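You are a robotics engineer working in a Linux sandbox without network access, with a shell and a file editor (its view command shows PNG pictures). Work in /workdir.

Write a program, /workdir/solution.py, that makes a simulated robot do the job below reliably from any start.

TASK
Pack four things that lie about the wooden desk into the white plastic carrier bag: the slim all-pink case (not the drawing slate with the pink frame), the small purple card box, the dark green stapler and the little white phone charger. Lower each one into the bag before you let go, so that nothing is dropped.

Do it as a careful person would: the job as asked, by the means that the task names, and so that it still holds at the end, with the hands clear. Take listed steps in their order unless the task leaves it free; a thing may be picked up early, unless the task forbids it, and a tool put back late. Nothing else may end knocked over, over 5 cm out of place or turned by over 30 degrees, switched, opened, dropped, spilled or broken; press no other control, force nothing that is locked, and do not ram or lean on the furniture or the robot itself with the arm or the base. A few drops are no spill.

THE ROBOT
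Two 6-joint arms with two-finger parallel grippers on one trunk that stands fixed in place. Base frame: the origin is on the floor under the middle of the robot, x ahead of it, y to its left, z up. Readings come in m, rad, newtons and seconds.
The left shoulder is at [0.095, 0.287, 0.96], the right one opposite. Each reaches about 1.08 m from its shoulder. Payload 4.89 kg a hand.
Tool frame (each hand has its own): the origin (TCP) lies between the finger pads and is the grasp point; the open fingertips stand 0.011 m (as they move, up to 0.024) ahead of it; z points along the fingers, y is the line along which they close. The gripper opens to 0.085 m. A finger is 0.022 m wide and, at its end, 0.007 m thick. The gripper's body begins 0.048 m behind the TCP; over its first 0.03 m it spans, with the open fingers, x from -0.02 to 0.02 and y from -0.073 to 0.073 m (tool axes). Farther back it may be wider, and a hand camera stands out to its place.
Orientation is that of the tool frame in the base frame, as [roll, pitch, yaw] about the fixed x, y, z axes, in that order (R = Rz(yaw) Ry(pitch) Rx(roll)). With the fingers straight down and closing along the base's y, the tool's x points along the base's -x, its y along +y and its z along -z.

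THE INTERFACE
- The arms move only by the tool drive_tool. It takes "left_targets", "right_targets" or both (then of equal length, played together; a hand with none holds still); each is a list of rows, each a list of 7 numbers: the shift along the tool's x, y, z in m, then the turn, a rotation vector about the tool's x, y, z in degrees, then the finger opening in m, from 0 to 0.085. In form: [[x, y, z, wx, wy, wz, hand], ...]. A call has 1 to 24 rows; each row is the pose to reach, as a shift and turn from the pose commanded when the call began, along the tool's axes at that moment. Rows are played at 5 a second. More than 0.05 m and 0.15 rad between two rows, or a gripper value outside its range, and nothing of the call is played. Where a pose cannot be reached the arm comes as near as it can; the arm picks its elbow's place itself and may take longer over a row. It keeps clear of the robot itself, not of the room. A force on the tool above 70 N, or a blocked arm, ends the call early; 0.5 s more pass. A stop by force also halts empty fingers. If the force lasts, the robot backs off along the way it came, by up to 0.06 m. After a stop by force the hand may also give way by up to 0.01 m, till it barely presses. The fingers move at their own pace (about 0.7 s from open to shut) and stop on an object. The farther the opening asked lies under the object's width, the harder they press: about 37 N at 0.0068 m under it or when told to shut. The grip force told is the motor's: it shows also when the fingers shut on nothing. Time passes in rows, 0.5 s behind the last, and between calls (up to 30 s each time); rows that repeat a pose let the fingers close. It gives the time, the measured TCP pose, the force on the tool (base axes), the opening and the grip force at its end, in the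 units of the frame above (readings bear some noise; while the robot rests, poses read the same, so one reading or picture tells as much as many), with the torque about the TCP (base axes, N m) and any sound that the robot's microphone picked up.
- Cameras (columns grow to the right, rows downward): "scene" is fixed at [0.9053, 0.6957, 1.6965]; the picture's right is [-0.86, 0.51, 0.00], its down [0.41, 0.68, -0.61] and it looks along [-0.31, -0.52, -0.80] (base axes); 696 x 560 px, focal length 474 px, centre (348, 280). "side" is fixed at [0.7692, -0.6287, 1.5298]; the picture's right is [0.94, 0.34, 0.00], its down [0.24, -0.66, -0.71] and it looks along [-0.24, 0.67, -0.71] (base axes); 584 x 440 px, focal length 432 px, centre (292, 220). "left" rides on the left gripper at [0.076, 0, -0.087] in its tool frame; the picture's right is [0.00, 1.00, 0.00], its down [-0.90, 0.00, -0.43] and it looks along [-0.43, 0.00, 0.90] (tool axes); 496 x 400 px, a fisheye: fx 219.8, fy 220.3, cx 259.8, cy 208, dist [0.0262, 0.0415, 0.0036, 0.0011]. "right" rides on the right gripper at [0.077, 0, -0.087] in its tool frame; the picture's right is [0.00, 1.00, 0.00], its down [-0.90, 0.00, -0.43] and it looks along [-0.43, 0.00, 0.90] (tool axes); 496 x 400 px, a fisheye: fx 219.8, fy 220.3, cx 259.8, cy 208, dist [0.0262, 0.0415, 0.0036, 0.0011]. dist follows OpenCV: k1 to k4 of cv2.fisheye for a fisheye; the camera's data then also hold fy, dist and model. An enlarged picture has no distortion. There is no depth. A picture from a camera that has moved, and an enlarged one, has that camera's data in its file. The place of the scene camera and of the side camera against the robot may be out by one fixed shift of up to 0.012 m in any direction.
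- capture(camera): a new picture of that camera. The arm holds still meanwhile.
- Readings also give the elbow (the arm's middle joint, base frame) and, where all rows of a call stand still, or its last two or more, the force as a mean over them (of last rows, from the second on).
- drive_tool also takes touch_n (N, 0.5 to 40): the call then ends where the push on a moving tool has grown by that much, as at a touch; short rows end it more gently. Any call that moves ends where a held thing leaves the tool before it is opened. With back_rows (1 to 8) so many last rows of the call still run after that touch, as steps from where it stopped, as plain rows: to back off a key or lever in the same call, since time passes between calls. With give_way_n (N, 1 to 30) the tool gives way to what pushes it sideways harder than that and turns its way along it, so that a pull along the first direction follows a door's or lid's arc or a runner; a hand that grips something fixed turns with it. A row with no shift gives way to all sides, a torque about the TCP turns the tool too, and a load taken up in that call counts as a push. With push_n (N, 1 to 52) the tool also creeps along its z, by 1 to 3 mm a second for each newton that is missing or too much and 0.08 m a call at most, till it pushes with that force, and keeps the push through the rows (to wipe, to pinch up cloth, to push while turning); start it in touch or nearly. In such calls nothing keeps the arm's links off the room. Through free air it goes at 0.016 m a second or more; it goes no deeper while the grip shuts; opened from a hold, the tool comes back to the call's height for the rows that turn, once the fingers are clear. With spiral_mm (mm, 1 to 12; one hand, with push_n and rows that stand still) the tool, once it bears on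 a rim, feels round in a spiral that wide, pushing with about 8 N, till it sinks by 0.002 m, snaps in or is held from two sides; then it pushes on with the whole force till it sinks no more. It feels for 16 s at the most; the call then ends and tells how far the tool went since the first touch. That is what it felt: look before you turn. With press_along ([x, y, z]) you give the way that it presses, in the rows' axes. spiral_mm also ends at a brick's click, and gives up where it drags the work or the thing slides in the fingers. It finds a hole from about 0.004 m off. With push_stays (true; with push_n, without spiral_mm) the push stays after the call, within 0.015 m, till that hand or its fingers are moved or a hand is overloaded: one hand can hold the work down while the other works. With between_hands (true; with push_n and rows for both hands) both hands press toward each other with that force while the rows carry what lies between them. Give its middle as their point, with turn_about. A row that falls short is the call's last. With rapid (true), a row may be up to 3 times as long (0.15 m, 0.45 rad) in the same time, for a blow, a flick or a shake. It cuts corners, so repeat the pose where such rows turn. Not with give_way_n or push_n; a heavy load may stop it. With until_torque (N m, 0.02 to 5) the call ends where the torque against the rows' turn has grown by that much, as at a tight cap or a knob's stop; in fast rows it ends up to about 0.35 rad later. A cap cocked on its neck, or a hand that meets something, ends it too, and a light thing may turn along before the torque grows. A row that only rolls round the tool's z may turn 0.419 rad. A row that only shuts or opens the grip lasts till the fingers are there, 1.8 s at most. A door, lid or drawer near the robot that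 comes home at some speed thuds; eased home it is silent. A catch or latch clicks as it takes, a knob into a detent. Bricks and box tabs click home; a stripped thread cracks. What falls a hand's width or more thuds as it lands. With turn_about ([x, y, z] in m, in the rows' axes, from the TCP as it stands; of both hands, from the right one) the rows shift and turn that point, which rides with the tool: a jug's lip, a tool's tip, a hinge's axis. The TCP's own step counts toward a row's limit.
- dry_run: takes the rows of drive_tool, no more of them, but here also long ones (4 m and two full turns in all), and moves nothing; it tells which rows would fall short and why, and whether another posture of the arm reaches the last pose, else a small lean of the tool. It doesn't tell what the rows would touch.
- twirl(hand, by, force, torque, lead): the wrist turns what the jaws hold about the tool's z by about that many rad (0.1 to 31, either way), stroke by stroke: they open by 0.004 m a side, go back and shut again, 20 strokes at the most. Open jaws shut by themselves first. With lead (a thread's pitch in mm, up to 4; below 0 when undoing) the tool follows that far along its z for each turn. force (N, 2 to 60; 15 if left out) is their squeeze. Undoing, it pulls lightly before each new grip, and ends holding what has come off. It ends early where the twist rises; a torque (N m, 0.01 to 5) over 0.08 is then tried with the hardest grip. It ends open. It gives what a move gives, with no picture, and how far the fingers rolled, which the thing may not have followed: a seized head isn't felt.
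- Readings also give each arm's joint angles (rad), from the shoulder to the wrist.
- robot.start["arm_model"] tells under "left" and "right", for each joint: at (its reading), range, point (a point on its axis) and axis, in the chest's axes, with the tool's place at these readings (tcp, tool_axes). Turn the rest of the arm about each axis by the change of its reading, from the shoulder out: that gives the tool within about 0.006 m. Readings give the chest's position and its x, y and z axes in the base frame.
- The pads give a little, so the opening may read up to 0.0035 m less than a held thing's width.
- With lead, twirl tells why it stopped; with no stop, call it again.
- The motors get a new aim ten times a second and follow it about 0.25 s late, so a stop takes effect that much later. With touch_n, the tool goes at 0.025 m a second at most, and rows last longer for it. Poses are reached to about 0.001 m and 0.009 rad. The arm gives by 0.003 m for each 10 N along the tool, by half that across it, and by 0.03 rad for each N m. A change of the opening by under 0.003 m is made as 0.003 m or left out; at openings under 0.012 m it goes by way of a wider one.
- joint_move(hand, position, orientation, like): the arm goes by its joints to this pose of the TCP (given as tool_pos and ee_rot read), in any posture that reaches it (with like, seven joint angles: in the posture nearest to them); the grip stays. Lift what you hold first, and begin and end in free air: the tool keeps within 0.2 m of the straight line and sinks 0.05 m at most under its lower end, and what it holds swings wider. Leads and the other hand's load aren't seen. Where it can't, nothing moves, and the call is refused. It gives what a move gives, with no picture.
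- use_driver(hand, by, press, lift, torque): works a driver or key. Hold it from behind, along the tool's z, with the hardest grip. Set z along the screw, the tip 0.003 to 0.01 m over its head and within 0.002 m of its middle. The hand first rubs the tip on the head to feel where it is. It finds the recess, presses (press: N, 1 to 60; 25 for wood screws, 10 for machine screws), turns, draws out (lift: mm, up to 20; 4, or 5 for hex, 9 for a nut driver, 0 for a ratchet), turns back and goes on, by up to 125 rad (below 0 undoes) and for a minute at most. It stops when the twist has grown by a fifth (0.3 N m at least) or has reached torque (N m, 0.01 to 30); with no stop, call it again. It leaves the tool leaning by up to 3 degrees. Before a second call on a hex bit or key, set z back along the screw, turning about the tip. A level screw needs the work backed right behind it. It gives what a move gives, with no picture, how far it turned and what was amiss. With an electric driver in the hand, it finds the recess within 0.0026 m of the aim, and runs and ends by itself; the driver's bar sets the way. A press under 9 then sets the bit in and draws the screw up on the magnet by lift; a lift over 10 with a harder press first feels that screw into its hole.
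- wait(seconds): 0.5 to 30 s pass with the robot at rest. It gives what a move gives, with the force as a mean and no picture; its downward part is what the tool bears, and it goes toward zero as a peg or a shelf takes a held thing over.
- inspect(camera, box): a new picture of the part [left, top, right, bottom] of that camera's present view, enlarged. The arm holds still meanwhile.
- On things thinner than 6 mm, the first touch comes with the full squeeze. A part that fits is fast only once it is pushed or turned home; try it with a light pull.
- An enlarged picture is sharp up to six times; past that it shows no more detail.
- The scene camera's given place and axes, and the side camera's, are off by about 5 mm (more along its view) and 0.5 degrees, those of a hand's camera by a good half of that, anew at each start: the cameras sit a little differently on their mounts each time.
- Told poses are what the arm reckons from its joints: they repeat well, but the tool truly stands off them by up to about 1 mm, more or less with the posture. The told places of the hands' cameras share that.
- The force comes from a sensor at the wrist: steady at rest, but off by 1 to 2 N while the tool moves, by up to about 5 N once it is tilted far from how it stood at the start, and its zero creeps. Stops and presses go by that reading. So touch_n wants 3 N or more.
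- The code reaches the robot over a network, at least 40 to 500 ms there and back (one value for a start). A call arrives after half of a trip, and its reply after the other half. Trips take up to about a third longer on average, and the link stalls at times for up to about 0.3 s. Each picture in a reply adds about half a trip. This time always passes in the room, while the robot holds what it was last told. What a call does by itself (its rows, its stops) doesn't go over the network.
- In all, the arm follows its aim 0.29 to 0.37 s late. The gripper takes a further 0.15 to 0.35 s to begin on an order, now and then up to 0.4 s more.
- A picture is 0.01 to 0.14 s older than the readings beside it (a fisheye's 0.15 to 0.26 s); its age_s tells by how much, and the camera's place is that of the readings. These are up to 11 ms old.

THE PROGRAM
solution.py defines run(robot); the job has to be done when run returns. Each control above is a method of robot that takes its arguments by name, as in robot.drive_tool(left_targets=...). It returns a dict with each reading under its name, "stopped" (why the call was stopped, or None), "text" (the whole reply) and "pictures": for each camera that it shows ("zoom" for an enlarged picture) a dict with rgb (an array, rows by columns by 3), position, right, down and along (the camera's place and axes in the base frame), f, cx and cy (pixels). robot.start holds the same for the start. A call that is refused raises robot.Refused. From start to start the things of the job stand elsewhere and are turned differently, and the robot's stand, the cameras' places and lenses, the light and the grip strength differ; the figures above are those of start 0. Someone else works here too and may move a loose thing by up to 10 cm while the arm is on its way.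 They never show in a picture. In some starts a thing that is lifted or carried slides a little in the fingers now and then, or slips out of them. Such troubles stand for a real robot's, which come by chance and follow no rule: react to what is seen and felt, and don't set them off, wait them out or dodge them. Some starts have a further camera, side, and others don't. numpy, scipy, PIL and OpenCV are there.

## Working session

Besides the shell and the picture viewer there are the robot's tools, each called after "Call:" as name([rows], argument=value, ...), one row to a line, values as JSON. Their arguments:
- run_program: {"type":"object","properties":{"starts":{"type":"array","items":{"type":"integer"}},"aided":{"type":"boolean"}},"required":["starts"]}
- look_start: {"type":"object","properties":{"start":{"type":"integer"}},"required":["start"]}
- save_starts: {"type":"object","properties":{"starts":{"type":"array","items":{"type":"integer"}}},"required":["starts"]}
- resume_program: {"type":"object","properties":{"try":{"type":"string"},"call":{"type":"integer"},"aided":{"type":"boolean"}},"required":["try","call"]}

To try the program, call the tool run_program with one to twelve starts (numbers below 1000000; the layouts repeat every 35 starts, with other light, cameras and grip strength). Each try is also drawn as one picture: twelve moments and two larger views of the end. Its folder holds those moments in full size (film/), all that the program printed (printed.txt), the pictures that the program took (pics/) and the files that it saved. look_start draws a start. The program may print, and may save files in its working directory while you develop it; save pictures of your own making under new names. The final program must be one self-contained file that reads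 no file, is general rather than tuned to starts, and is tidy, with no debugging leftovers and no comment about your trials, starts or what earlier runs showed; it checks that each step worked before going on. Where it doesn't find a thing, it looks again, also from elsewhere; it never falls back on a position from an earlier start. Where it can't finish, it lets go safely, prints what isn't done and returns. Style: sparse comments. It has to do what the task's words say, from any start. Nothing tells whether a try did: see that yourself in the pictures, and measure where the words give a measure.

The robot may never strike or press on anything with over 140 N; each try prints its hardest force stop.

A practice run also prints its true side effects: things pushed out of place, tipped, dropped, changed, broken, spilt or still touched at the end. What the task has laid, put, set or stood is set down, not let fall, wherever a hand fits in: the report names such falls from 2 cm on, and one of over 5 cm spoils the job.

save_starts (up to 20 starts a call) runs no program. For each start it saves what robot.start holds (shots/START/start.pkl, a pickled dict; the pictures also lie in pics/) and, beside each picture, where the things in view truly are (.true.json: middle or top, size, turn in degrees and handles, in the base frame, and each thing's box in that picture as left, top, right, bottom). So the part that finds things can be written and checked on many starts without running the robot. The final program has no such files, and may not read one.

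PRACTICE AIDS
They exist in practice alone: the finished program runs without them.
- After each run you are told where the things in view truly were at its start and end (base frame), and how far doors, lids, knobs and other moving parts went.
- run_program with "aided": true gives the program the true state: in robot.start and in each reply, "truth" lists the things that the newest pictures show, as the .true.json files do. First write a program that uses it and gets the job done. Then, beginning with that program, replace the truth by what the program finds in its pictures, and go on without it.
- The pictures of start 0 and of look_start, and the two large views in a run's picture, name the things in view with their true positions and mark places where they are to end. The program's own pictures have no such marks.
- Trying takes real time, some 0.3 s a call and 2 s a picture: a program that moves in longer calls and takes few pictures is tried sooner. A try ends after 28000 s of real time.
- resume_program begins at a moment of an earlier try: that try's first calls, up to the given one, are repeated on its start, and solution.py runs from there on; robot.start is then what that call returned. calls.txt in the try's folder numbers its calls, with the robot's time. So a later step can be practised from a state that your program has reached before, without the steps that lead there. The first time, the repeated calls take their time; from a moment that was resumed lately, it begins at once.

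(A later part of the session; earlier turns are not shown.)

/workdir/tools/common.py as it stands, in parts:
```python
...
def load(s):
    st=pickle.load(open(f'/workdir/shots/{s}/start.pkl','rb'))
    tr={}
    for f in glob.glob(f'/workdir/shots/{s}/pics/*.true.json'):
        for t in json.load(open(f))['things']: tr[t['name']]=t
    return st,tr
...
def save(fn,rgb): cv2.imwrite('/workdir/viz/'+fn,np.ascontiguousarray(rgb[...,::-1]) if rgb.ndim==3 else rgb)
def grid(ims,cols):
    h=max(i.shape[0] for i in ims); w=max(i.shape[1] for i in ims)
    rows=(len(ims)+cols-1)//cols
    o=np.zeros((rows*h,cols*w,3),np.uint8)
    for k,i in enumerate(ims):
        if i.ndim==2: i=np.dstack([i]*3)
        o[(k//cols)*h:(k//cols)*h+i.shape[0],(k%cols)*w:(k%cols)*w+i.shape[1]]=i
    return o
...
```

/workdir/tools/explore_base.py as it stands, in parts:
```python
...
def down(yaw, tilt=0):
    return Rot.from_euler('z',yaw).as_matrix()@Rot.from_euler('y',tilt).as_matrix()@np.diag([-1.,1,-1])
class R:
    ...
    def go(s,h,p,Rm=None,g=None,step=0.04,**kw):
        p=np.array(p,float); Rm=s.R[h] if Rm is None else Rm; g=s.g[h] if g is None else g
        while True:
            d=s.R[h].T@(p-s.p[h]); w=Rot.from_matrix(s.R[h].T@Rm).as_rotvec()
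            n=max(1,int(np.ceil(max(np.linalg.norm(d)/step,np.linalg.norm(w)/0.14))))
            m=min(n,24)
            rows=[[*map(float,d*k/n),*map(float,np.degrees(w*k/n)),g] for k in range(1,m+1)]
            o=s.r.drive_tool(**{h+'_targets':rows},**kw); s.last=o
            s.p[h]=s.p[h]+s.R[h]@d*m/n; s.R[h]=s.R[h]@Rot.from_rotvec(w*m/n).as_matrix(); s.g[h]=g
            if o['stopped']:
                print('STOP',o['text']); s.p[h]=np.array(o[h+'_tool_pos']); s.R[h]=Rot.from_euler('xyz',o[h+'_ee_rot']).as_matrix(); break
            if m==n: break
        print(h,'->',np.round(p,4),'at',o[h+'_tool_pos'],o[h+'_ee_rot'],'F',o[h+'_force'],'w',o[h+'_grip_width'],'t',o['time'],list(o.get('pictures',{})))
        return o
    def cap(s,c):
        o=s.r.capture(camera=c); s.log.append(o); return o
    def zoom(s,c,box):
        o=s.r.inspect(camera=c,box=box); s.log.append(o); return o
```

View /workdir/viz/a.png

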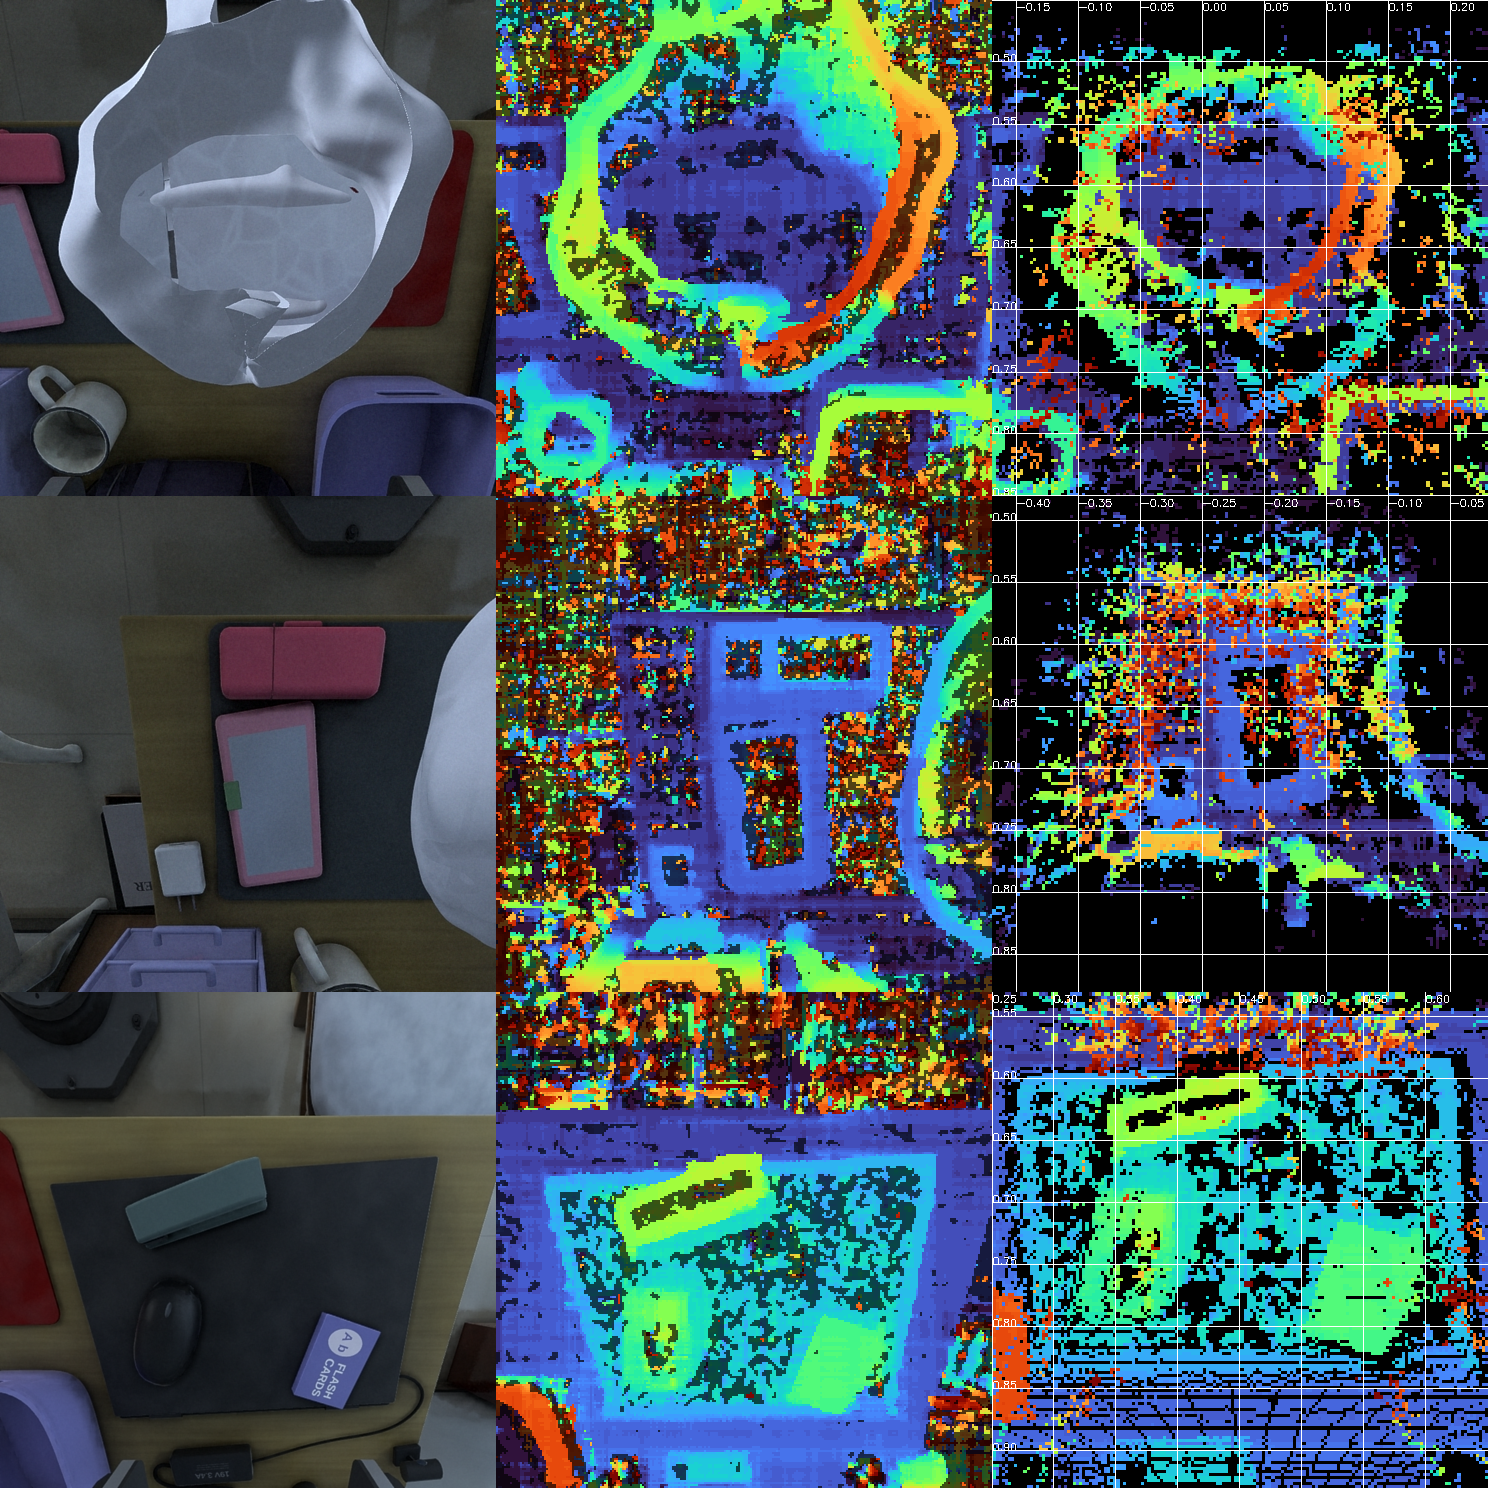

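```bash
cd /workdir; cat tools/explore_base.py > solution.py; cat >> solution.py <<'E'
def tip(w): return 0.011+(np.sqrt(0.0571**2-(w/2-0.005)**2)-0.043)*0.94
def run(robot):
    r=R(robot)
    T={t['name']:t for t in robot.start['truth']}
    off=np.array(T['white carrier bag']['centre'])-[0.646,0.032,0.778]; off[2]=0
    park={'left':[0.58,0.45,1.05],'right':[0.58,-0.33,1.05]}
    sets=[]
    def upd(o):
        for t in o.get('truth',[]): T[t['name']]=t
    def scan(h,c,z,b,box,tag):
        L=[]
        for dx,dy in [(0,0),(b,0),(0,b),(-b,0),(0,-b)]:
            r.go(h,[c[0]+0.076+dx,c[1]+dy,z],down(0)); k=219/(z+0.087-0.77)
            o=robot.inspect(camera=h,box=[int(box[0]-dy*k),max(0,int(box[1]-dx*k)),int(box[2]-dy*k),int(box[3]-dx*k)]); upd(o); L.append(o['pictures']['zoom'])
        sets.append(dict(tag=tag,pics=L,truth=dict(T),off=off))
    for h in park: r.go(h,park[h],down(0))
    plan=[('toy harmonica case','right',0,0.039,-0.028,0.26,[0.610,0.022],[0.62,-0.012],0.728,0.745),
          ('card box','left',0,0.06,0,0,[0.612,0.022],[0.622,0.055],0.728,0.758),
          ('phone charger','right',90,0.034,-0.008,-0.15,[0.615,0.02],[0.625,-0.008],0.748,0.765),
          ('stapler','left',0,0.03,0,0,[0.603,0.022],[0.612,0.045],0.748,0.765)]
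    for name,h,dy,w,shift,tilt,entry,spot,floor,zlow in plan:
        scan(h,T[name]['centre'],0.95,0.03,[150,10,370,230],name)
        for k in range(3):
            t=T[name]; yaw=np.radians(t['yaw']+dy); ax=np.array([np.cos(yaw),np.sin(yaw),0]); c=np.array(t['centre'])+ax*shift
            yaw=(yaw+np.pi/2+0.01)%np.pi-np.pi/2-0.01
            z0=t['foot_top_z'][0]; Rg=down(yaw,tilt)
            c[2]=z0+0.003+0.011*abs(np.sin(tilt)); g=c-Rg[:,2]*tip(w)
            print('=====',name,c,yaw)
            r.go(h,g+[0,0,0.17],Rg,g=min(w+0.016,0.085))
            r.go(h,g+[0,0,0.06]); o=r.zoom(h,[160,100,360,300]); upd(o)
            sets.append(dict(tag='near '+name,pics=[o['pictures']['zoom']],truth=dict(T),off=off))
            if np.linalg.norm(np.array(T[name]['centre'])-t['centre'])<0.003: break
            print('MOVED',T[name]); r.go(h,g+[0,0,0.17])
        r.go(h,g+[0,0,0.03])
        o=r.go(h,g,touch_n=4)
        o=r.go(h,r.p[h],g=0.0)
        Rp=down(0,tilt); centre=np.array([*t['centre'][:2],z0])
        if name=='phone charger': centre[:2]=c[:2]
        rel=Rp@Rg.T@(g-centre)
        o=r.go(h,[g[0],g[1],0.975])
        e=np.array([*entry,0])+off+rel; s=np.array([*spot,0])+off+rel
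        r.go(h,[e[0],e[1],0.975],Rp); r.cap(h)
        r.go(h,e+[0,0,0.83]); r.go(h,e+[0,0,zlow],step=0.015)
        r.go(h,s+[0,0,zlow-0.005],step=0.01)
        o=r.go(h,s+[0,0,floor-0.01],touch_n=3); print('expected',floor+rel[2])
        r.cap(h)
        o=r.go(h,r.p[h],g=min(w+0.008,0.085))
        r.go(h,r.p[h]+[0,0,0.025],step=0.0125)
        r.go(h,[e[0],e[1],r.p[h][2]+0.01],step=0.0125)
        r.go(h,[e[0],e[1],0.98],step=0.03)
        scan(h,np.array([0.62,0.025,0])+off,1.08,0.04,[150,10,370,230],'bag')
        for n in [p[0] for p in plan]+['white carrier bag']: print('TRUTH',T[n])
        r.go(h,park[h],down(0),g=0.085)
    pickle.dump(sets,open('sets.pkl','wb'))
E
```

```text
(no output)
```

Call:
run_program(starts=[1,6], aided=true)

```text
start 1: the program ran to its end; ended at 183 s after 158 calls; force stops 0; side effects: none; picture: runs/006_start1/film.png
truly, at the start (base frame, m): toy harmonica case middle [0.678, -0.18, 0.738], turned -90.0 degrees; white carrier bag middle [0.746, 0.032, 0.778]; card box middle [0.844, 0.485, 0.76], turned 5.0 degrees; stapler middle [0.73, 0.37, 0.762], turned -90.0 degrees; phone charger middle [0.766, -0.281, 0.736], turned 98.0 degrees
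truly, at the end (base frame, m): toy harmonica case middle [0.723, -0.01, 0.74], turned -8.0 degrees; white carrier bag middle [0.749, 0.031, 0.762]; card box middle [0.713, 0.048, 0.743], turned -1.0 degrees; stapler middle [0.736, 0.369, 0.762], turned -89.0 degrees; phone charger middle [0.766, -0.281, 0.736], turned 98.0 degrees; green stapler arm middle [0.736, 0.366, 0.783], turned to -0.0 degrees (shut 0.0, open 6.0); laptop lid middle [0.811, 0.45, 0.747], turned to -0.0 degrees (shut 0.0, open 125.0); drawing slate middle [0.765, -0.195, 0.733], turned -82.0 degrees; laptop middle [0.815, 0.45, 0.733], turned -87.0 degrees; computer mouse middle [0.835, 0.365, 0.769], turned 70.0 degrees; grey writing pad middle [0.75, -0.141, 0.726], turned -90.0 degrees; eraser middle [0.91, -0.255, 0.805], turned -75.0 degrees
truly, parts that move: green stapler arm turns from 0 (shut) to 6 (open) degrees: -0 at the start, -0 to 2.1 on the way, -0 at the end; laptop lid turns from 0 (shut) to 125 (open) degrees: -0 at the start, -0 to -0 on the way, -0 at the end; upper mini drawer slides from 0 (shut) to 105 (open) mm: 0 at the start, 0 to 0 on the way, 0 at the end; lower mini drawer slides from 0 (shut) to 105 (open) mm: 0 at the start, 0 to 0 on the way, 0 at the end; top desk drawer slides from 0 (shut) to 292 (open) mm: 0 at the start, 0 to 0 on the way, 0 at the end; torch button slides from 0 (shut) to 2 (open) mm: -0 at the start, -0 to -0 on the way, -0 at the end; keyboard tray slides from 0 (shut) to 240 (open) mm: 0 at the start, 0 to 0 on the way, 0 at the end
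, 1.901, 1.88, 1.567, -0.099]
right_elbow: [0.044, -0.411, 1.385]
left joints allow a turn about the tool's z of: [3.316, -2.618]
chest position: [0.0001, -0.0001, 0.9601]
chest axes: [[1.0, 0.0, 0.0001], [0.0, 1.0, 0.0], [-0.0001, 0.0, 1.0]]
stopped in row 1 (left hand): the force on the tool changed by as much as was asked; the commanded pose now lies on the row's line, as far along as the tool got
left -> [0.712  0.045  0.7644] at [0.7096, 0.0443, 0.7776] [3.14, -0.016, 3.14] F [-0.2, -0.2, 1.4] w 0.0 t 166.2 []
expected 0.774424472520785
left -> [0.7096 0.0443 0.7776] at [0.7092, 0.0445, 0.7775] [3.14, -0.016, 3.14] F [-0.1, -0.5, 0.0] w 0.038 t 168.0 []
left -> [0.7096 0.0443 0.8026] at [0.709, 0.0449, 0.8022] [3.14, -0.016, 3.14] F [-0.5, -1.0, -0.4] w 0.038 t 169.3 []
left -> [0.703  0.022  0.8126] at [0.7025, 0.0221, 0.812] [3.138, -0.016, 3.14] F [-0.3, -0.5, -0.3] w 0.038 t 170.7 []
left -> [0.703 0.022 0.98 ] at [0.7029, 0.0224, 0.9794] [3.14, -0.016, 3.14] F [0.0, -0.7, -0.9] w 0.038 t 172.7 []
left -> [0.796 0.025 1.08 ] at [0.7955, 0.0256, 1.0795] [-3.14, 0.0, 3.14] F [0.2, -0.2, -0.6] w 0.038 t 174.3 []
left -> [0.836 0.025 1.08 ] at [0.8072, 0.0263, 1.0793] [-3.138, 0.004, 3.14] F [0.1, -0.2, -0.3] w 0.038 t 175.4 []
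left -> [0.796 0.065 1.08 ] at [0.7666, 0.0662, 1.0792] [-3.138, 0.004, 3.14] F [0.1, -0.9, -0.5] w 0.038 t 176.8 []
left -> [0.756 0.025 1.08 ] at [0.7276, 0.0261, 1.079] [-3.14, 0.005, 3.14] F [-0.4, -0.4, 0.3] w 0.038 t 178.2 []
left -> [ 0.796 -0.015  1.08 ] at [0.7671, -0.0143, 1.0795] [-3.14, 0.005, 3.14] F [-0.1, -0.7, -0.6] w 0.038 t 179.5 []
TRUTH {'name': 'toy harmonica case', 'centre': [0.723, -0.01, 0.74], 'size': [0.105, 0.039, 0.02], 'yaw': -8.0, 'tilt': 0, 'foot_top_z': [0.73, 0.75]}
TRUTH {'name': 'card box', 'centre': [0.713, 0.048, 0.743], 'size': [0.09, 0.06, 0.02], 'yaw': -1.0, 'tilt': 5, 'foot_top_z': [0.729, 0.757]}
TRUTH {'name': 'phone charger', 'centre': [0.766, -0.281, 0.736], 'size': [0.034, 0.056, 0.022], 'yaw': 98.0, 'tilt': 0, 'foot_top_z': [0.725, 0.747]}
TRUTH {'name': 'stapler', 'centre': [0.736, 0.369, 0.762], 'size': [0.118, 0.03, 0.024], 'yaw': -89.0, 'tilt': 0, 'foot_top_z': [0.75, 0.774]}
TRUTH {'name': 'white carrier bag', 'centre': [0.749, 0.031, 0.762], 'corners': [[0.891, -0.002, 0.748], [0.798, 0.168, 0.769], [0.655, 0.157, 0.811], [0.709, -0.112, 0.789]], 'top_z': 0.839}
left -> [0.58 0.45 1.05] at [0.551, 0.4514, 1.0477] [-3.137, 0.002, 3.14] F [-0.1, -1.1, -0.2] w 0.0848 t 183.0 []

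start 6: the program ran to its end; ended at 215 s after 158 calls; force stops 0; side effects: none; picture: runs/006_start6/film.png
truly, at the start (base frame, m): toy harmonica case middle [0.628, -0.18, 0.738], turned -90.0 degrees; white carrier bag middle [0.696, 0.032, 0.778]; card box middle [0.716, 0.578, 0.76], turned 142.0 degrees; stapler middle [0.832, 0.51, 0.762], turned -101.0 degrees; phone charger middle [0.645, -0.278, 0.736], turned 95.0 degrees
truly, at the end (base frame, m): toy harmonica case middle [0.677, -0.043, 0.74], turned -8.0 degrees; white carrier bag middle [0.69, 0.034, 0.764]; card box middle [0.659, 0.056, 0.742], turned 174.0 degrees; stapler middle [0.645, 0.036, 0.762], turned 177.0 degrees; phone charger middle [0.678, -0.006, 0.74], turned 82.0 degrees; laptop lid middle [0.761, 0.45, 0.747], turned to -0.0 degrees (shut 0.0, open 125.0); computer mouse middle [0.785, 0.365, 0.769], turned 70.0 degrees; laptop middle [0.765, 0.45, 0.733], turned -87.0 degrees; drawing slate middle [0.715, -0.195, 0.733], turned -82.0 degrees; eraser middle [0.86, -0.255, 0.805], turned -75.0 degrees; grey writing pad middle [0.7, -0.141, 0.726], turned -90.0 degrees; upper mini drawer middle [0.894, -0.265, 0.812], slid to 0.0 (shut 0.0, open 0.105); eraser middle [0.86, -0.275, 0.742], turned -75.0 degrees; mini drawer chest middle [0.9, -0.265, 0.792], turned -90.0 degrees; lower mini drawer middle [0.894, -0.265, 0.749], slid to 0.0 (shut 0.0, open 0.105)
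truly, parts that move: laptop lid turns from 0 (shut) to 125 (open) degrees: -0 at the start, -0 to -0 on the way, -0 at the end; green stapler arm turns from 0 (shut) to 6 (open) degrees: -0 at the start, -0 to -0 on the way, -0 at the end; upper mini drawer slides from 0 (shut) to 105 (open) mm: 0 at the start, 0 to 0 on the way, 0 at the end; lower mini drawer slides from 0 (shut) to 105 (open) mm: 0 at the start, 0 to 0 on the way, 0 at the end; top desk drawer slides from 0 (shut) to 292 (open) mm: 0 at the start, 0 to 0 on the way, 0 at the end; keyboard tray slides from 0 (shut) to 240 (open) mm: 0 at the start, 0 to 0 on the way, 0 at the end; torch button slides from 0 (shut) to 2 (open) mm: -0 at the start, -0 to -0 on the way, -0 at the end
5, 1.567, -0.091]
right_elbow: [0.0831, -0.415, 1.3839]
left joints allow a turn about the tool's z of: [3.316, -2.618]
chest position: [0.0, 0.0001, 0.96]
chest axes: [[1.0, 0.0, 0.0], [0.0, 1.0, 0.0], [0.0, 0.0, 1.0]]
stopped in row 1 (left hand): the force on the tool changed by as much as was asked; the commanded pose now lies on the row's line, as far along as the tool got
left -> [0.662  0.045  0.7644] at [0.6613, 0.0444, 0.7782] [-3.141, 0.0, -3.136] F [1.0, -0.4, 0.8] w 0.03 t 193.7 []
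expected 0.774424472520785
left -> [0.6613 0.0444 0.7782] at [0.6613, 0.0455, 0.7782] [-3.14, -0.009, -3.137] F [0.5, 0.5, 0.1] w 0.0384 t 195.7 []
left -> [0.6613 0.0444 0.8032] at [0.6609, 0.0455, 0.8032] [-3.14, -0.009, -3.137] F [0.1, -0.1, 0.2] w 0.0384 t 197.1 []
left -> [0.653  0.022  0.8132] at [0.6528, 0.0231, 0.8134] [-3.14, -0.007, -3.137] F [-0.2, 0.3, 0.2] w 0.0384 t 198.7 []
left -> [0.653 0.022 0.98 ] at [0.6535, 0.0227, 0.98] [-3.14, -0.007, -3.137] F [-0.3, 0.4, -0.4] w 0.0384 t 200.8 []
left -> [0.746 0.025 1.08 ] at [0.7471, 0.0248, 1.0798] [-3.14, -0.007, 3.138] F [0.0, -0.3, -0.1] w 0.0384 t 202.4 []
left -> [0.786 0.025 1.08 ] at [0.7867, 0.0247, 1.0795] [-3.14, -0.006, 3.138] F [-0.7, 0.0, 0.4] w 0.0384 t 204.2 []
left -> [0.746 0.065 1.08 ] at [0.7471, 0.0636, 1.0796] [-3.14, -0.007, 3.138] F [0.6, 0.4, 0.1] w 0.0384 t 206.7 []
left -> [0.706 0.025 1.08 ] at [0.7065, 0.0247, 1.0795] [-3.14, -0.007, 3.138] F [0.3, -0.1, -0.1] w 0.0384 t 209.3 []
left -> [ 0.746 -0.015  1.08 ] at [0.7467, -0.0154, 1.0789] [3.141, -0.007, 3.138] F [-0.2, 0.6, -0.1] w 0.0384 t 211.1 []
TRUTH {'name': 'toy harmonica case', 'centre': [0.677, -0.043, 0.74], 'size': [0.105, 0.039, 0.02], 'yaw': -8.0, 'tilt': 0, 'foot_top_z': [0.73, 0.75]}
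TRUTH {'name': 'card box', 'centre': [0.659, 0.056, 0.742], 'size': [0.09, 0.06, 0.02], 'yaw': 174.0, 'tilt': 3, 'foot_top_z': [0.729, 0.755]}
TRUTH {'name': 'phone charger', 'centre': [0.678, -0.006, 0.74], 'size': [0.034, 0.056, 0.022], 'yaw': 82.0, 'tilt': 0, 'foot_top_z': [0.729, 0.752]}
TRUTH {'name': 'stapler', 'centre': [0.645, 0.036, 0.762], 'size': [0.118, 0.03, 0.024], 'yaw': 177.0, 'tilt': 3, 'foot_top_z': [0.747, 0.777]}
TRUTH {'name': 'white carrier bag', 'centre': [0.69, 0.034, 0.764], 'corners': [[0.841, 0.002, 0.747], [0.74, 0.159, 0.797], [0.566, 0.087, 0.764], [0.616, -0.079, 0.759]], 'top_z': 0.865}
left -> [0.58 0.45 1.05] at [0.5817, 0.4502, 1.0512] [-3.138, -0.007, 3.138] F [0.4, -0.2, -0.2] w 0.0852 t 215.1 []
```

```bash
cd /workdir; for d in runs/00[67]*; do echo $d; grep -E 'TRUTH.*(bag)|MOVED|=====|expected|^stopped' $d/printed.txt | cut -c1-230; done
```

```text
runs/006_start1
===== toy harmonica case [ 0.678      -0.152       0.73382789] -1.5707963267948966
stopped in row 1 (right hand): the force on the tool changed by as much as was asked; the commanded pose now lies on the row's line, as far along as the tool got
expected 0.7555664018909881
TRUTH {'name': 'white carrier bag', 'centre': [0.74, 0.032, 0.767], 'corners': [[0.886, 0.01, 0.759], [0.758, 0.186, 0.783], [0.623, 0.173, 0.809], [0.745, -0.128, 0.808]], 'top_z': 0.848}
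===== card box [0.844 0.485 0.753] 0.08726646259971639
stopped in row 1 (left hand): the force on the tool changed by as much as was asked; the commanded pose now lies on the row's line, as far along as the tool got
expected 0.7498360698358247
TRUTH {'name': 'white carrier bag', 'centre': [0.748, 0.034, 0.762], 'corners': [[0.892, 0.009, 0.75], [0.789, 0.173, 0.772], [0.645, 0.157, 0.8], [0.717, -0.115, 0.786]], 'top_z': 0.837}
===== phone charger [ 0.77392214 -0.27988662  0.72964382] 0.13962634015954634
stopped in row 1 (right hand): the force on the tool changed by as much as was asked; the commanded pose now lies on the row's line, as far along as the tool got
stopped in row 1 (right hand): the force on the tool changed by as much as was asked; the commanded pose now lies on the row's line, as far along as the tool got
expected 0.7754402593488096
TRUTH {'name': 'white carrier bag', 'centre': [0.75, 0.031, 0.761], 'corners': [[0.891, -0.003, 0.749], [0.799, 0.167, 0.769], [0.656, 0.157, 0.808], [0.709, -0.114, 0.788]], 'top_z': 0.838}
===== stapler [0.73  0.37  0.753] -1.5707963267948966
stopped in row 1 (left hand): the force on the tool changed by as much as was asked; the commanded pose now lies on the row's line, as far along as the tool got
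stopped in row 1 (left hand): the force on the tool changed by as much as was asked; the commanded pose now lies on the row's line, as far along as the tool got
expected 0.774424472520785
TRUTH {'name': 'white carrier bag', 'centre': [0.749, 0.031, 0.762], 'corners': [[0.891, -0.002, 0.748], [0.798, 0.168, 0.769], [0.655, 0.157, 0.811], [0.709, -0.112, 0.789]], 'top_z': 0.839}
runs/006_start6
===== toy harmonica case [ 0.628      -0.152       0.73382789] -1.5707963267948966
stopped in row 1 (right hand): the force on the tool changed by as much as was asked; the commanded pose now lies on the row's line, as far along as the tool got
expected 0.7555664018909881
TRUTH {'name': 'white carrier bag', 'centre': [0.69, 0.031, 0.769], 'corners': [[0.838, 0.01, 0.756], [0.736, 0.174, 0.769], [0.553, 0.099, 0.832], [0.697, -0.127, 0.798]], 'top_z': 0.859}
===== card box [0.716 0.578 0.753] -0.663225115757845
stopped in row 1 (left hand): the force on the tool changed by as much as was asked; the commanded pose now lies on the row's line, as far along as the tool got
expected 0.7498360698358247
TRUTH {'name': 'white carrier bag', 'centre': [0.694, 0.034, 0.764], 'corners': [[0.841, 0.006, 0.756], [0.741, 0.172, 0.77], [0.593, 0.151, 0.815], [0.672, -0.118, 0.816]], 'top_z': 0.844}
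===== phone charger [ 0.65296956 -0.27730275  0.72964382] 0.08726646259971617
stopped in row 1 (right hand): the force on the tool changed by as much as was asked; the commanded pose now lies on the row's line, as far along as the tool got
expected 0.7754402593488096
TRUTH {'name': 'white carrier bag', 'centre': [0.694, 0.034, 0.765], 'corners': [[0.841, 0.005, 0.755], [0.742, 0.171, 0.771], [0.573, 0.108, 0.83], [0.671, -0.118, 0.816]], 'top_z': 0.849}
===== stapler [0.832 0.51  0.753] 1.3788101090755205
stopped in row 1 (left hand): the force on the tool changed by as much as was asked; the commanded pose now lies on the row's line, as far along as the tool got
expected 0.774424472520785
TRUTH {'name': 'white carrier bag', 'centre': [0.69, 0.034, 0.764], 'corners': [[0.841, 0.002, 0.747], [0.74, 0.159, 0.797], [0.566, 0.087, 0.764], [0.616, -0.079, 0.759]], 'top_z': 0.865}
```

```bash
cd /workdir; grep -E '^(left|right) ->|=====|expected' runs/006_start1/printed.txt | cut -c1-150 | sed -n '3,28p;52,66p;82,96p'; cd tools; python3 - <<'E'
from common import *
ims=[]
for s in (1,6):
    S=pickle.load(open(f'../runs/006_start{s}/sets.pkl','rb'))
    ims+=[x['pics'][0]['rgb'] for x in S if x['tag']=='bag']
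    ims+=[cv2.imread(f)[...,::-1] for f in sorted(glob.glob(f'../runs/006_start{s}/pics/*.png')) if ('left' in f or 'right' in f) and '000_' not in f][:4]
save('a.png',cv2.resize(grid(ims,4),None,fx=.8,fy=.8,interpolation=cv2.INTER_AREA))
E
```

```text
right -> [ 0.754 -0.18   0.95 ] at [0.7543, -0.1794, 0.9492] [-3.142, 0.0, -3.141] F [0.2, -0.1, 0.1] w 0.0853 t 6.7 []
right -> [ 0.784 -0.18   0.95 ] at [0.7836, -0.1798, 0.9493] [-3.142, -0.002, -3.141] F [-0.1, -0.1, -0.2] w 0.0853 t 8.0 []
right -> [ 0.754 -0.15   0.95 ] at [0.754, -0.1495, 0.9499] [-3.142, 0.002, -3.141] F [0.8, 0.2, -0.1] w 0.0853 t 9.3 []
right -> [ 0.724 -0.18   0.95 ] at [0.7246, -0.1793, 0.9501] [3.14, 0.002, -3.141] F [0.3, 0.6, 0.1] w 0.0853 t 10.6 []
right -> [ 0.754 -0.21   0.95 ] at [0.7536, -0.2092, 0.9495] [3.14, 0.0, -3.141] F [0.5, 0.3, 0.1] w 0.0853 t 11.9 []
===== toy harmonica case [ 0.678      -0.152       0.73382789] -1.5707963267948966
right -> [ 0.678  -0.1578  0.9256] at [0.6782, -0.1574, 0.9256] [3.14, -0.263, 1.57] F [0.1, 0.4, 0.5] w 0.0552 t 15.3 []
right -> [ 0.678  -0.1578  0.8156] at [0.678, -0.1575, 0.8156] [-3.141, -0.263, 1.57] F [0.5, -0.2, 0.8] w 0.0552 t 16.8 []
right -> [ 0.678  -0.1578  0.7856] at [0.6778, -0.1574, 0.7855] [-3.141, -0.263, 1.57] F [0.9, -0.1, 0.7] w 0.0552 t 17.9 []
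right -> [ 0.678  -0.1578  0.7556] at [0.6782, -0.1576, 0.7554] [-3.141, -0.263, 1.57] F [0.5, -0.4, 0.5] w 0.0552 t 19.9 []
right -> [ 0.678  -0.1578  0.7556] at [0.6782, -0.1576, 0.7555] [3.14, -0.263, 1.57] F [0.2, -0.6, 0.3] w 0.0359 t 21.9 []
right -> [ 0.678  -0.1578  0.975 ] at [0.6778, -0.1577, 0.9749] [-3.141, -0.263, 1.57] F [0.1, 0.0, 0.4] w 0.0359 t 23.9 []
right -> [0.6878 0.022  0.975 ] at [0.6874, 0.0226, 0.9756] [-3.141, -0.26, 3.14] F [1.2, 0.1, -0.8] w 0.0359 t 27.1 []
right -> [0.6878 0.022  0.8576] at [0.688, 0.0224, 0.8577] [-3.141, -0.26, 3.14] F [1.4, 0.0, -0.1] w 0.0359 t 28.6 []
right -> [0.6878 0.022  0.7726] at [0.6879, 0.0227, 0.7729] [-3.141, -0.26, 3.14] F [1.4, 0.0, -0.3] w 0.0359 t 30.6 []
right -> [ 0.6978 -0.012   0.7676] at [0.6976, -0.0117, 0.7671] [-3.141, -0.26, 3.139] F [1.1, 0.4, -0.2] w 0.0359 t 32.2 []
right -> [ 0.6978 -0.012   0.7456] at [0.698, -0.0117, 0.7576] [-3.141, -0.26, 3.14] F [1.6, -0.3, 0.4] w 0.0359 t 33.7 []
expected 0.7555664018909881
right -> [ 0.698  -0.0117  0.7576] at [0.6979, -0.0114, 0.7562] [-3.141, -0.26, 3.14] F [1.0, 0.0, 0.2] w 0.0468 t 35.2 []
right -> [ 0.698  -0.0117  0.7826] at [0.6977, -0.0116, 0.7817] [-3.141, -0.26, 3.14] F [1.2, 0.0, 0.3] w 0.0468 t 36.6 []
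right -> [0.6878 0.022  0.7926] at [0.6872, 0.022, 0.7919] [-3.141, -0.26, 3.14] F [1.3, -0.4, -0.5] w 0.0468 t 38.0 []
right -> [0.6878 0.022  0.98  ] at [0.6869, 0.022, 0.9797] [-3.141, -0.258, 3.14] F [0.6, 0.2, -0.4] w 0.0468 t 40.2 []
right -> [0.796 0.025 1.08 ] at [0.776, 0.0234, 1.0618] [3.138, -0.038, 3.14] F [0.7, 0.3, 0.6] w 0.0468 t 41.7 []
right -> [0.836 0.025 1.08 ] at [0.7777, 0.0232, 1.0606] [3.138, -0.037, 3.14] F [0.4, 0.3, 0.6] w 0.0468 t 42.9 []
right -> [0.796 0.065 1.08 ] at [0.7379, 0.0632, 1.0627] [3.138, -0.037, 3.14] F [0.8, -0.3, 0.1] w 0.0468 t 44.4 []
right -> [0.756 0.025 1.08 ] at [0.6979, 0.0227, 1.0639] [3.136, -0.035, 3.14] F [0.1, 0.1, 0.2] w 0.0468 t 45.8 []
left -> [0.712 0.022 0.98 ] at [0.7123, 0.022, 0.9796] [3.138, 0.001, -3.14] F [-0.2, -0.5, -0.2] w 0.068 t 85.0 []
left -> [0.796 0.025 1.08 ] at [0.7967, 0.024, 1.0794] [3.138, 0.001, -3.14] F [-0.6, -0.9, -0.7] w 0.068 t 86.6 []
left -> [0.836 0.025 1.08 ] at [0.8057, 0.0246, 1.0785] [3.138, 0.001, -3.14] F [0.2, -0.5, -0.3] w 0.068 t 87.8 []
left -> [0.796 0.065 1.08 ] at [0.7655, 0.0649, 1.0795] [3.138, 0.001, -3.14] F [-0.1, -1.0, 0.2] w 0.068 t 89.4 []
left -> [0.756 0.025 1.08 ] at [0.7254, 0.025, 1.079] [3.136, 0.001, -3.14] F [-0.1, -0.6, 0.2] w 0.068 t 90.7 []
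left -> [ 0.796 -0.015  1.08 ] at [0.765, -0.0142, 1.0794] [3.136, 0.001, -3.14] F [-0.4, -0.2, 0.6] w 0.068 t 92.0 []
left -> [0.58 0.45 1.05] at [0.5503, 0.4503, 1.0495] [3.138, 0.001, -3.14] F [0.4, -0.8, -0.3] w 0.0853 t 95.7 []
right -> [ 0.842 -0.281  0.95 ] at [0.78, -0.2824, 0.9287] [3.138, -0.04, 3.14] F [0.2, -0.5, 0.1] w 0.0848 t 98.1 []
right -> [ 0.872 -0.281  0.95 ] at [0.8091, -0.2832, 0.9276] [3.136, -0.039, 3.14] F [0.2, 0.1, 0.0] w 0.0848 t 99.2 []
right -> [ 0.842 -0.251  0.95 ] at [0.7797, -0.2535, 0.9289] [3.138, -0.035, 3.14] F [0.7, -0.3, -0.2] w 0.0848 t 100.6 []
right -> [ 0.812 -0.281  0.95 ] at [0.7501, -0.2827, 0.9307] [3.136, -0.035, 3.14] F [0.3, -0.1, -0.1] w 0.0848 t 101.9 []
right -> [ 0.842 -0.311  0.95 ] at [0.7792, -0.3126, 0.9294] [3.136, -0.037, 3.14] F [0.3, -0.2, -0.8] w 0.0848 t 103.2 []
===== phone charger [ 0.77392214 -0.27988662  0.72964382] 0.13962634015954634
right -> [ 0.7705 -0.2804  0.9224] at [0.707, -0.2823, 0.9042] [3.133, 0.115, -3.005] F [0.0, 0.2, -0.5] w 0.05 t 104.7 []
right -> [ 0.7705 -0.2804  0.8124] at [0.7032, -0.2813, 0.7946] [3.131, 0.113, -3.005] F [0.1, 0.1, -0.3] w 0.05 t 106.1 []
right -> [0.836 0.025 1.08 ] at [0.7894, 0.0231, 1.0696] [3.139, 0.023, -3.141] F [0.5, 0.3, -0.7] w 0.042 t 131.5 []
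right -> [0.796 0.065 1.08 ] at [0.7495, 0.063, 1.0689] [-3.141, 0.021, -3.141] F [1.0, 0.6, -0.1] w 0.042 t 132.9 []
right -> [0.756 0.025 1.08 ] at [0.7093, 0.023, 1.0687] [3.14, 0.023, -3.141] F [0.6, 1.0, 0.0] w 0.042 t 134.3 []
right -> [ 0.796 -0.015  1.08 ] at [0.7488, -0.0172, 1.0685] [3.14, 0.021, 3.142] F [0.2, 0.3, 0.1] w 0.042 t 135.6 []
right -> [ 0.58 -0.33  1.05] at [0.5342, -0.3322, 1.033] [3.138, 0.022, 3.142] F [0.2, 0.2, -0.1] w 0.0853 t 138.5 []
left -> [0.806 0.37  0.95 ] at [0.7763, 0.371, 0.948] [3.136, -0.002, -3.14] F [-0.5, -0.1, -0.5] w 0.0853 t 140.9 []
left -> [0.836 0.37  0.95 ] at [0.8061, 0.3712, 0.9482] [3.136, -0.002, -3.14] F [-0.2, -0.6, -0.2] w 0.0853 t 142.0 []
left -> [0.806 0.4   0.95 ] at [0.7758, 0.4011, 0.9495] [3.138, 0.001, -3.14] F [0.3, -0.7, 0.2] w 0.0853 t 143.3 []
left -> [0.776 0.37  0.95 ] at [0.7463, 0.3708, 0.9488] [3.136, 0.001, -3.14] F [0.2, -0.4, 0.8] w 0.0853 t 144.6 []
left -> [0.806 0.34  0.95 ] at [0.7761, 0.3411, 0.9484] [3.136, -0.002, -3.14] F [-0.2, -0.6, 0.3] w 0.0853 t 145.9 []
===== stapler [0.73  0.37  0.753] -1.5707963267948966
left -> [0.73   0.37   0.9464] at [0.7005, 0.371, 0.9457] [3.14, -0.01, 1.571] F [0.0, -0.9, 0.3] w 0.046 t 149.3 []
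left -> [0.73   0.37   0.8364] at [0.7006, 0.3719, 0.8355] [-3.141, -0.01, 1.572] F [-0.2, -0.8, -0.3] w 0.046 t 150.7 []
left -> [0.73   0.37   0.8064] at [0.7021, 0.3717, 0.8093] [3.131, -0.007, 1.573] F [1.5, -1.1, 9.3] w 0.0473 t 151.8 []
left -> [0.73   0.37   0.7764] at [0.7022, 0.3721, 0.8105] [3.126, -0.004, 1.574] F [0.3, 0.0, 6.1] w 0.0468 t 153.0 []
```

View /workdir/viz/a.png

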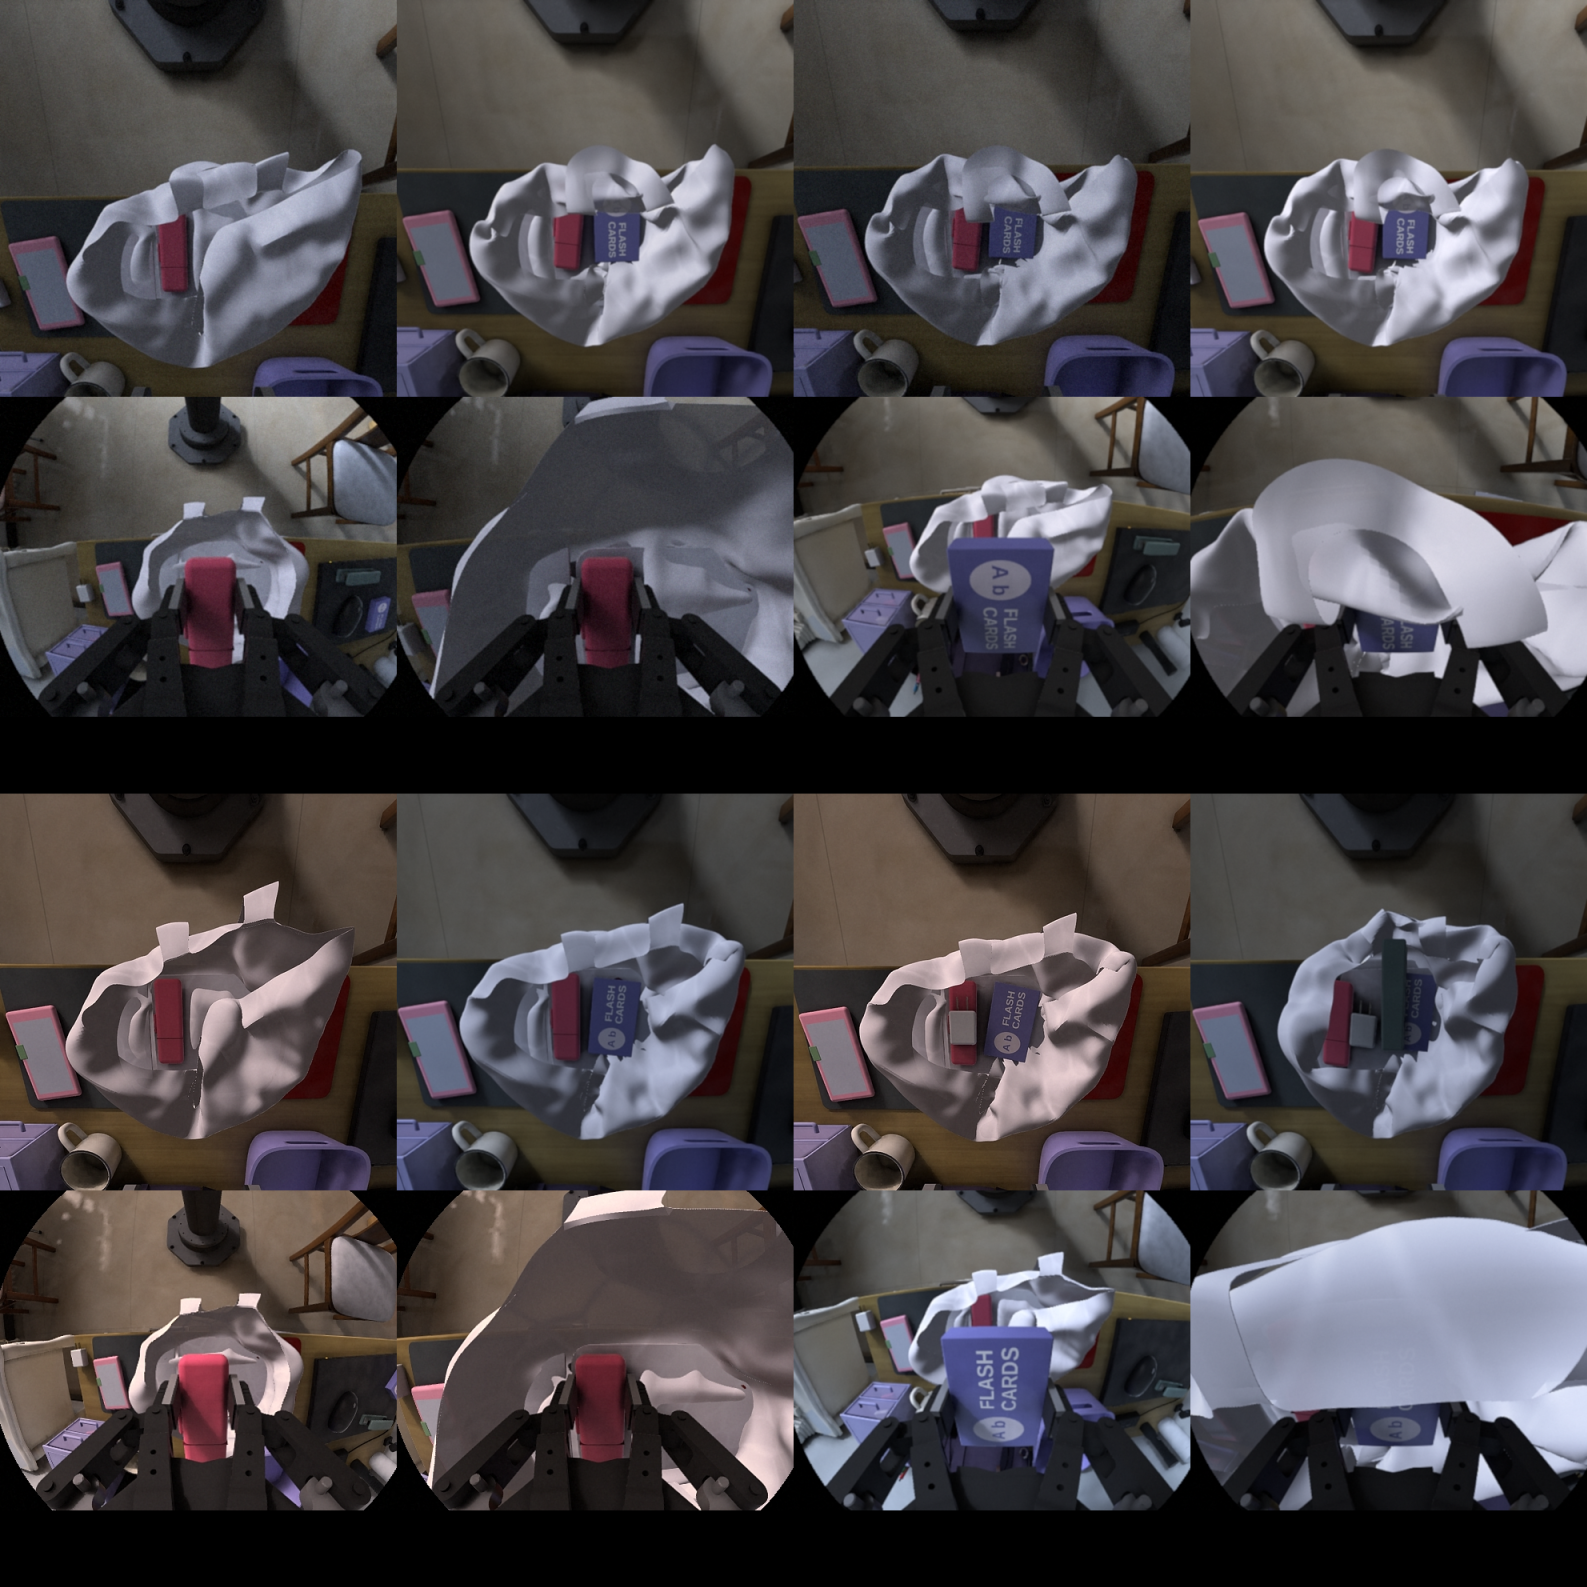

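```bash
cd /workdir; python3 - <<'E'
s=open('tools/explore_base.py').read()
s=s.replace("""        while True:
""","""        while True:
            m=np.array(s.last[h+'_tool_pos'])
            if np.linalg.norm(m-s.p[h])>0.004: s.p[h]=m; s.R[h]=Rot.from_euler('xyz',s.last[h+'_ee_rot']).as_matrix()
""")
s=s.replace("print('STOP',o['text']); ","print('STOP',o['stopped'][:60]); ")
s=s.replace("""        print(h,'->',np.round(p,4),'at',o[h+'_tool_pos'],o[h+'_ee_rot'],'F',o[h+'_force'],'w',o[h+'_grip_width'],'t',o['time'],list(o.get('pictures',{})))
""","""        b=[t for t in o.get('truth',[]) if 'bag' in t['name']]
        print(h[0],o[h+'_tool_pos'],'w',o[h+'_grip_width'],'t',o['time'],*([b[0]['centre'],b[0]['corners'],b[0]['top_z']] if b else []))
""")
open('tools/explore_base.py','w').write(s)
E
cat tools/explore_base.py > solution.py; cat >> solution.py <<'E'
def tip(w): return 0.011+(np.sqrt(0.0571**2-(w/2-0.005)**2)-0.043)*0.94
def run(robot):
    r=R(robot)
    T={t['name']:t for t in robot.start['truth']}
    off=np.array(T['white carrier bag']['centre'])-[0.646,0.032,0.778]; off[2]=0
    park={'left':[0.58,0.45,1.05],'right':[0.58,-0.33,1.05]}
    def upd(o):
        for t in o.get('truth',[]): T[t['name']]=t
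    for h in park: r.go(h,park[h],down(0))
    plan=[('card box','left',0,0.06,0,0,[0.612,0.020],0.728),
          ('toy harmonica case','right',0,0.039,-0.028,0.2,[0.610,0.012],0.748),]
    for name,h,dy,w,shift,tilt,entry,floor in plan:
        for k in range(3):
            t=T[name]; yaw=np.radians(t['yaw']+dy); ax=np.array([np.cos(yaw),np.sin(yaw),0]); c=np.array(t['centre'])+ax*shift
            yaw=(yaw+np.pi/2+0.01)%np.pi-np.pi/2-0.01
            z0=t['foot_top_z'][0]; Rg=down(yaw,tilt)
            c[2]=z0+0.003+0.011*abs(np.sin(tilt)); g=c-Rg[:,2]*tip(w)
            print('=====',name,c,yaw)
            r.go(h,g+[0,0,0.17],Rg,g=min(w+0.016,0.085))
            r.go(h,g+[0,0,0.06]); o=r.cap(h); upd(o)
            if np.linalg.norm(np.array(T[name]['centre'])-t['centre'])<0.003: break
            print('MOVED',T[name]); r.go(h,g+[0,0,0.17])
        r.go(h,g+[0,0,0.03])
        o=r.go(h,g,touch_n=4)
        o=r.go(h,r.p[h],g=0.0)
        Rp=down(0,tilt); centre=np.array([*t['centre'][:2],z0])
        rel=Rp@Rg.T@(g-centre)
        o=r.go(h,[g[0],g[1],0.975]); r.cap('side')
        e=np.array([*entry,0])+off+rel
        r.go(h,[e[0],e[1],0.975],Rp); r.cap(h)
        for z in np.arange(0.92,floor+0.005,-0.02): r.go(h,e+[0,0,z],step=0.01)
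        o=r.go(h,e+[0,0,floor-0.01],touch_n=3); print('expected',floor+rel[2])
        r.cap(h)
        o=r.go(h,r.p[h],g=min(w+0.008,0.085))
        for z in np.arange(floor+0.02,0.95,0.03): r.go(h,e+[0,0,z],step=0.015)
        r.go(h,np.array([0.68,0.025,1.08])+off,down(0)); r.zoom(h,[150,50,370,270])
        robot.wait(seconds=10); r.go(h,r.p[h])
        r.go(h,park[h],down(0),g=0.085)
E
```

```text
(no output)
```

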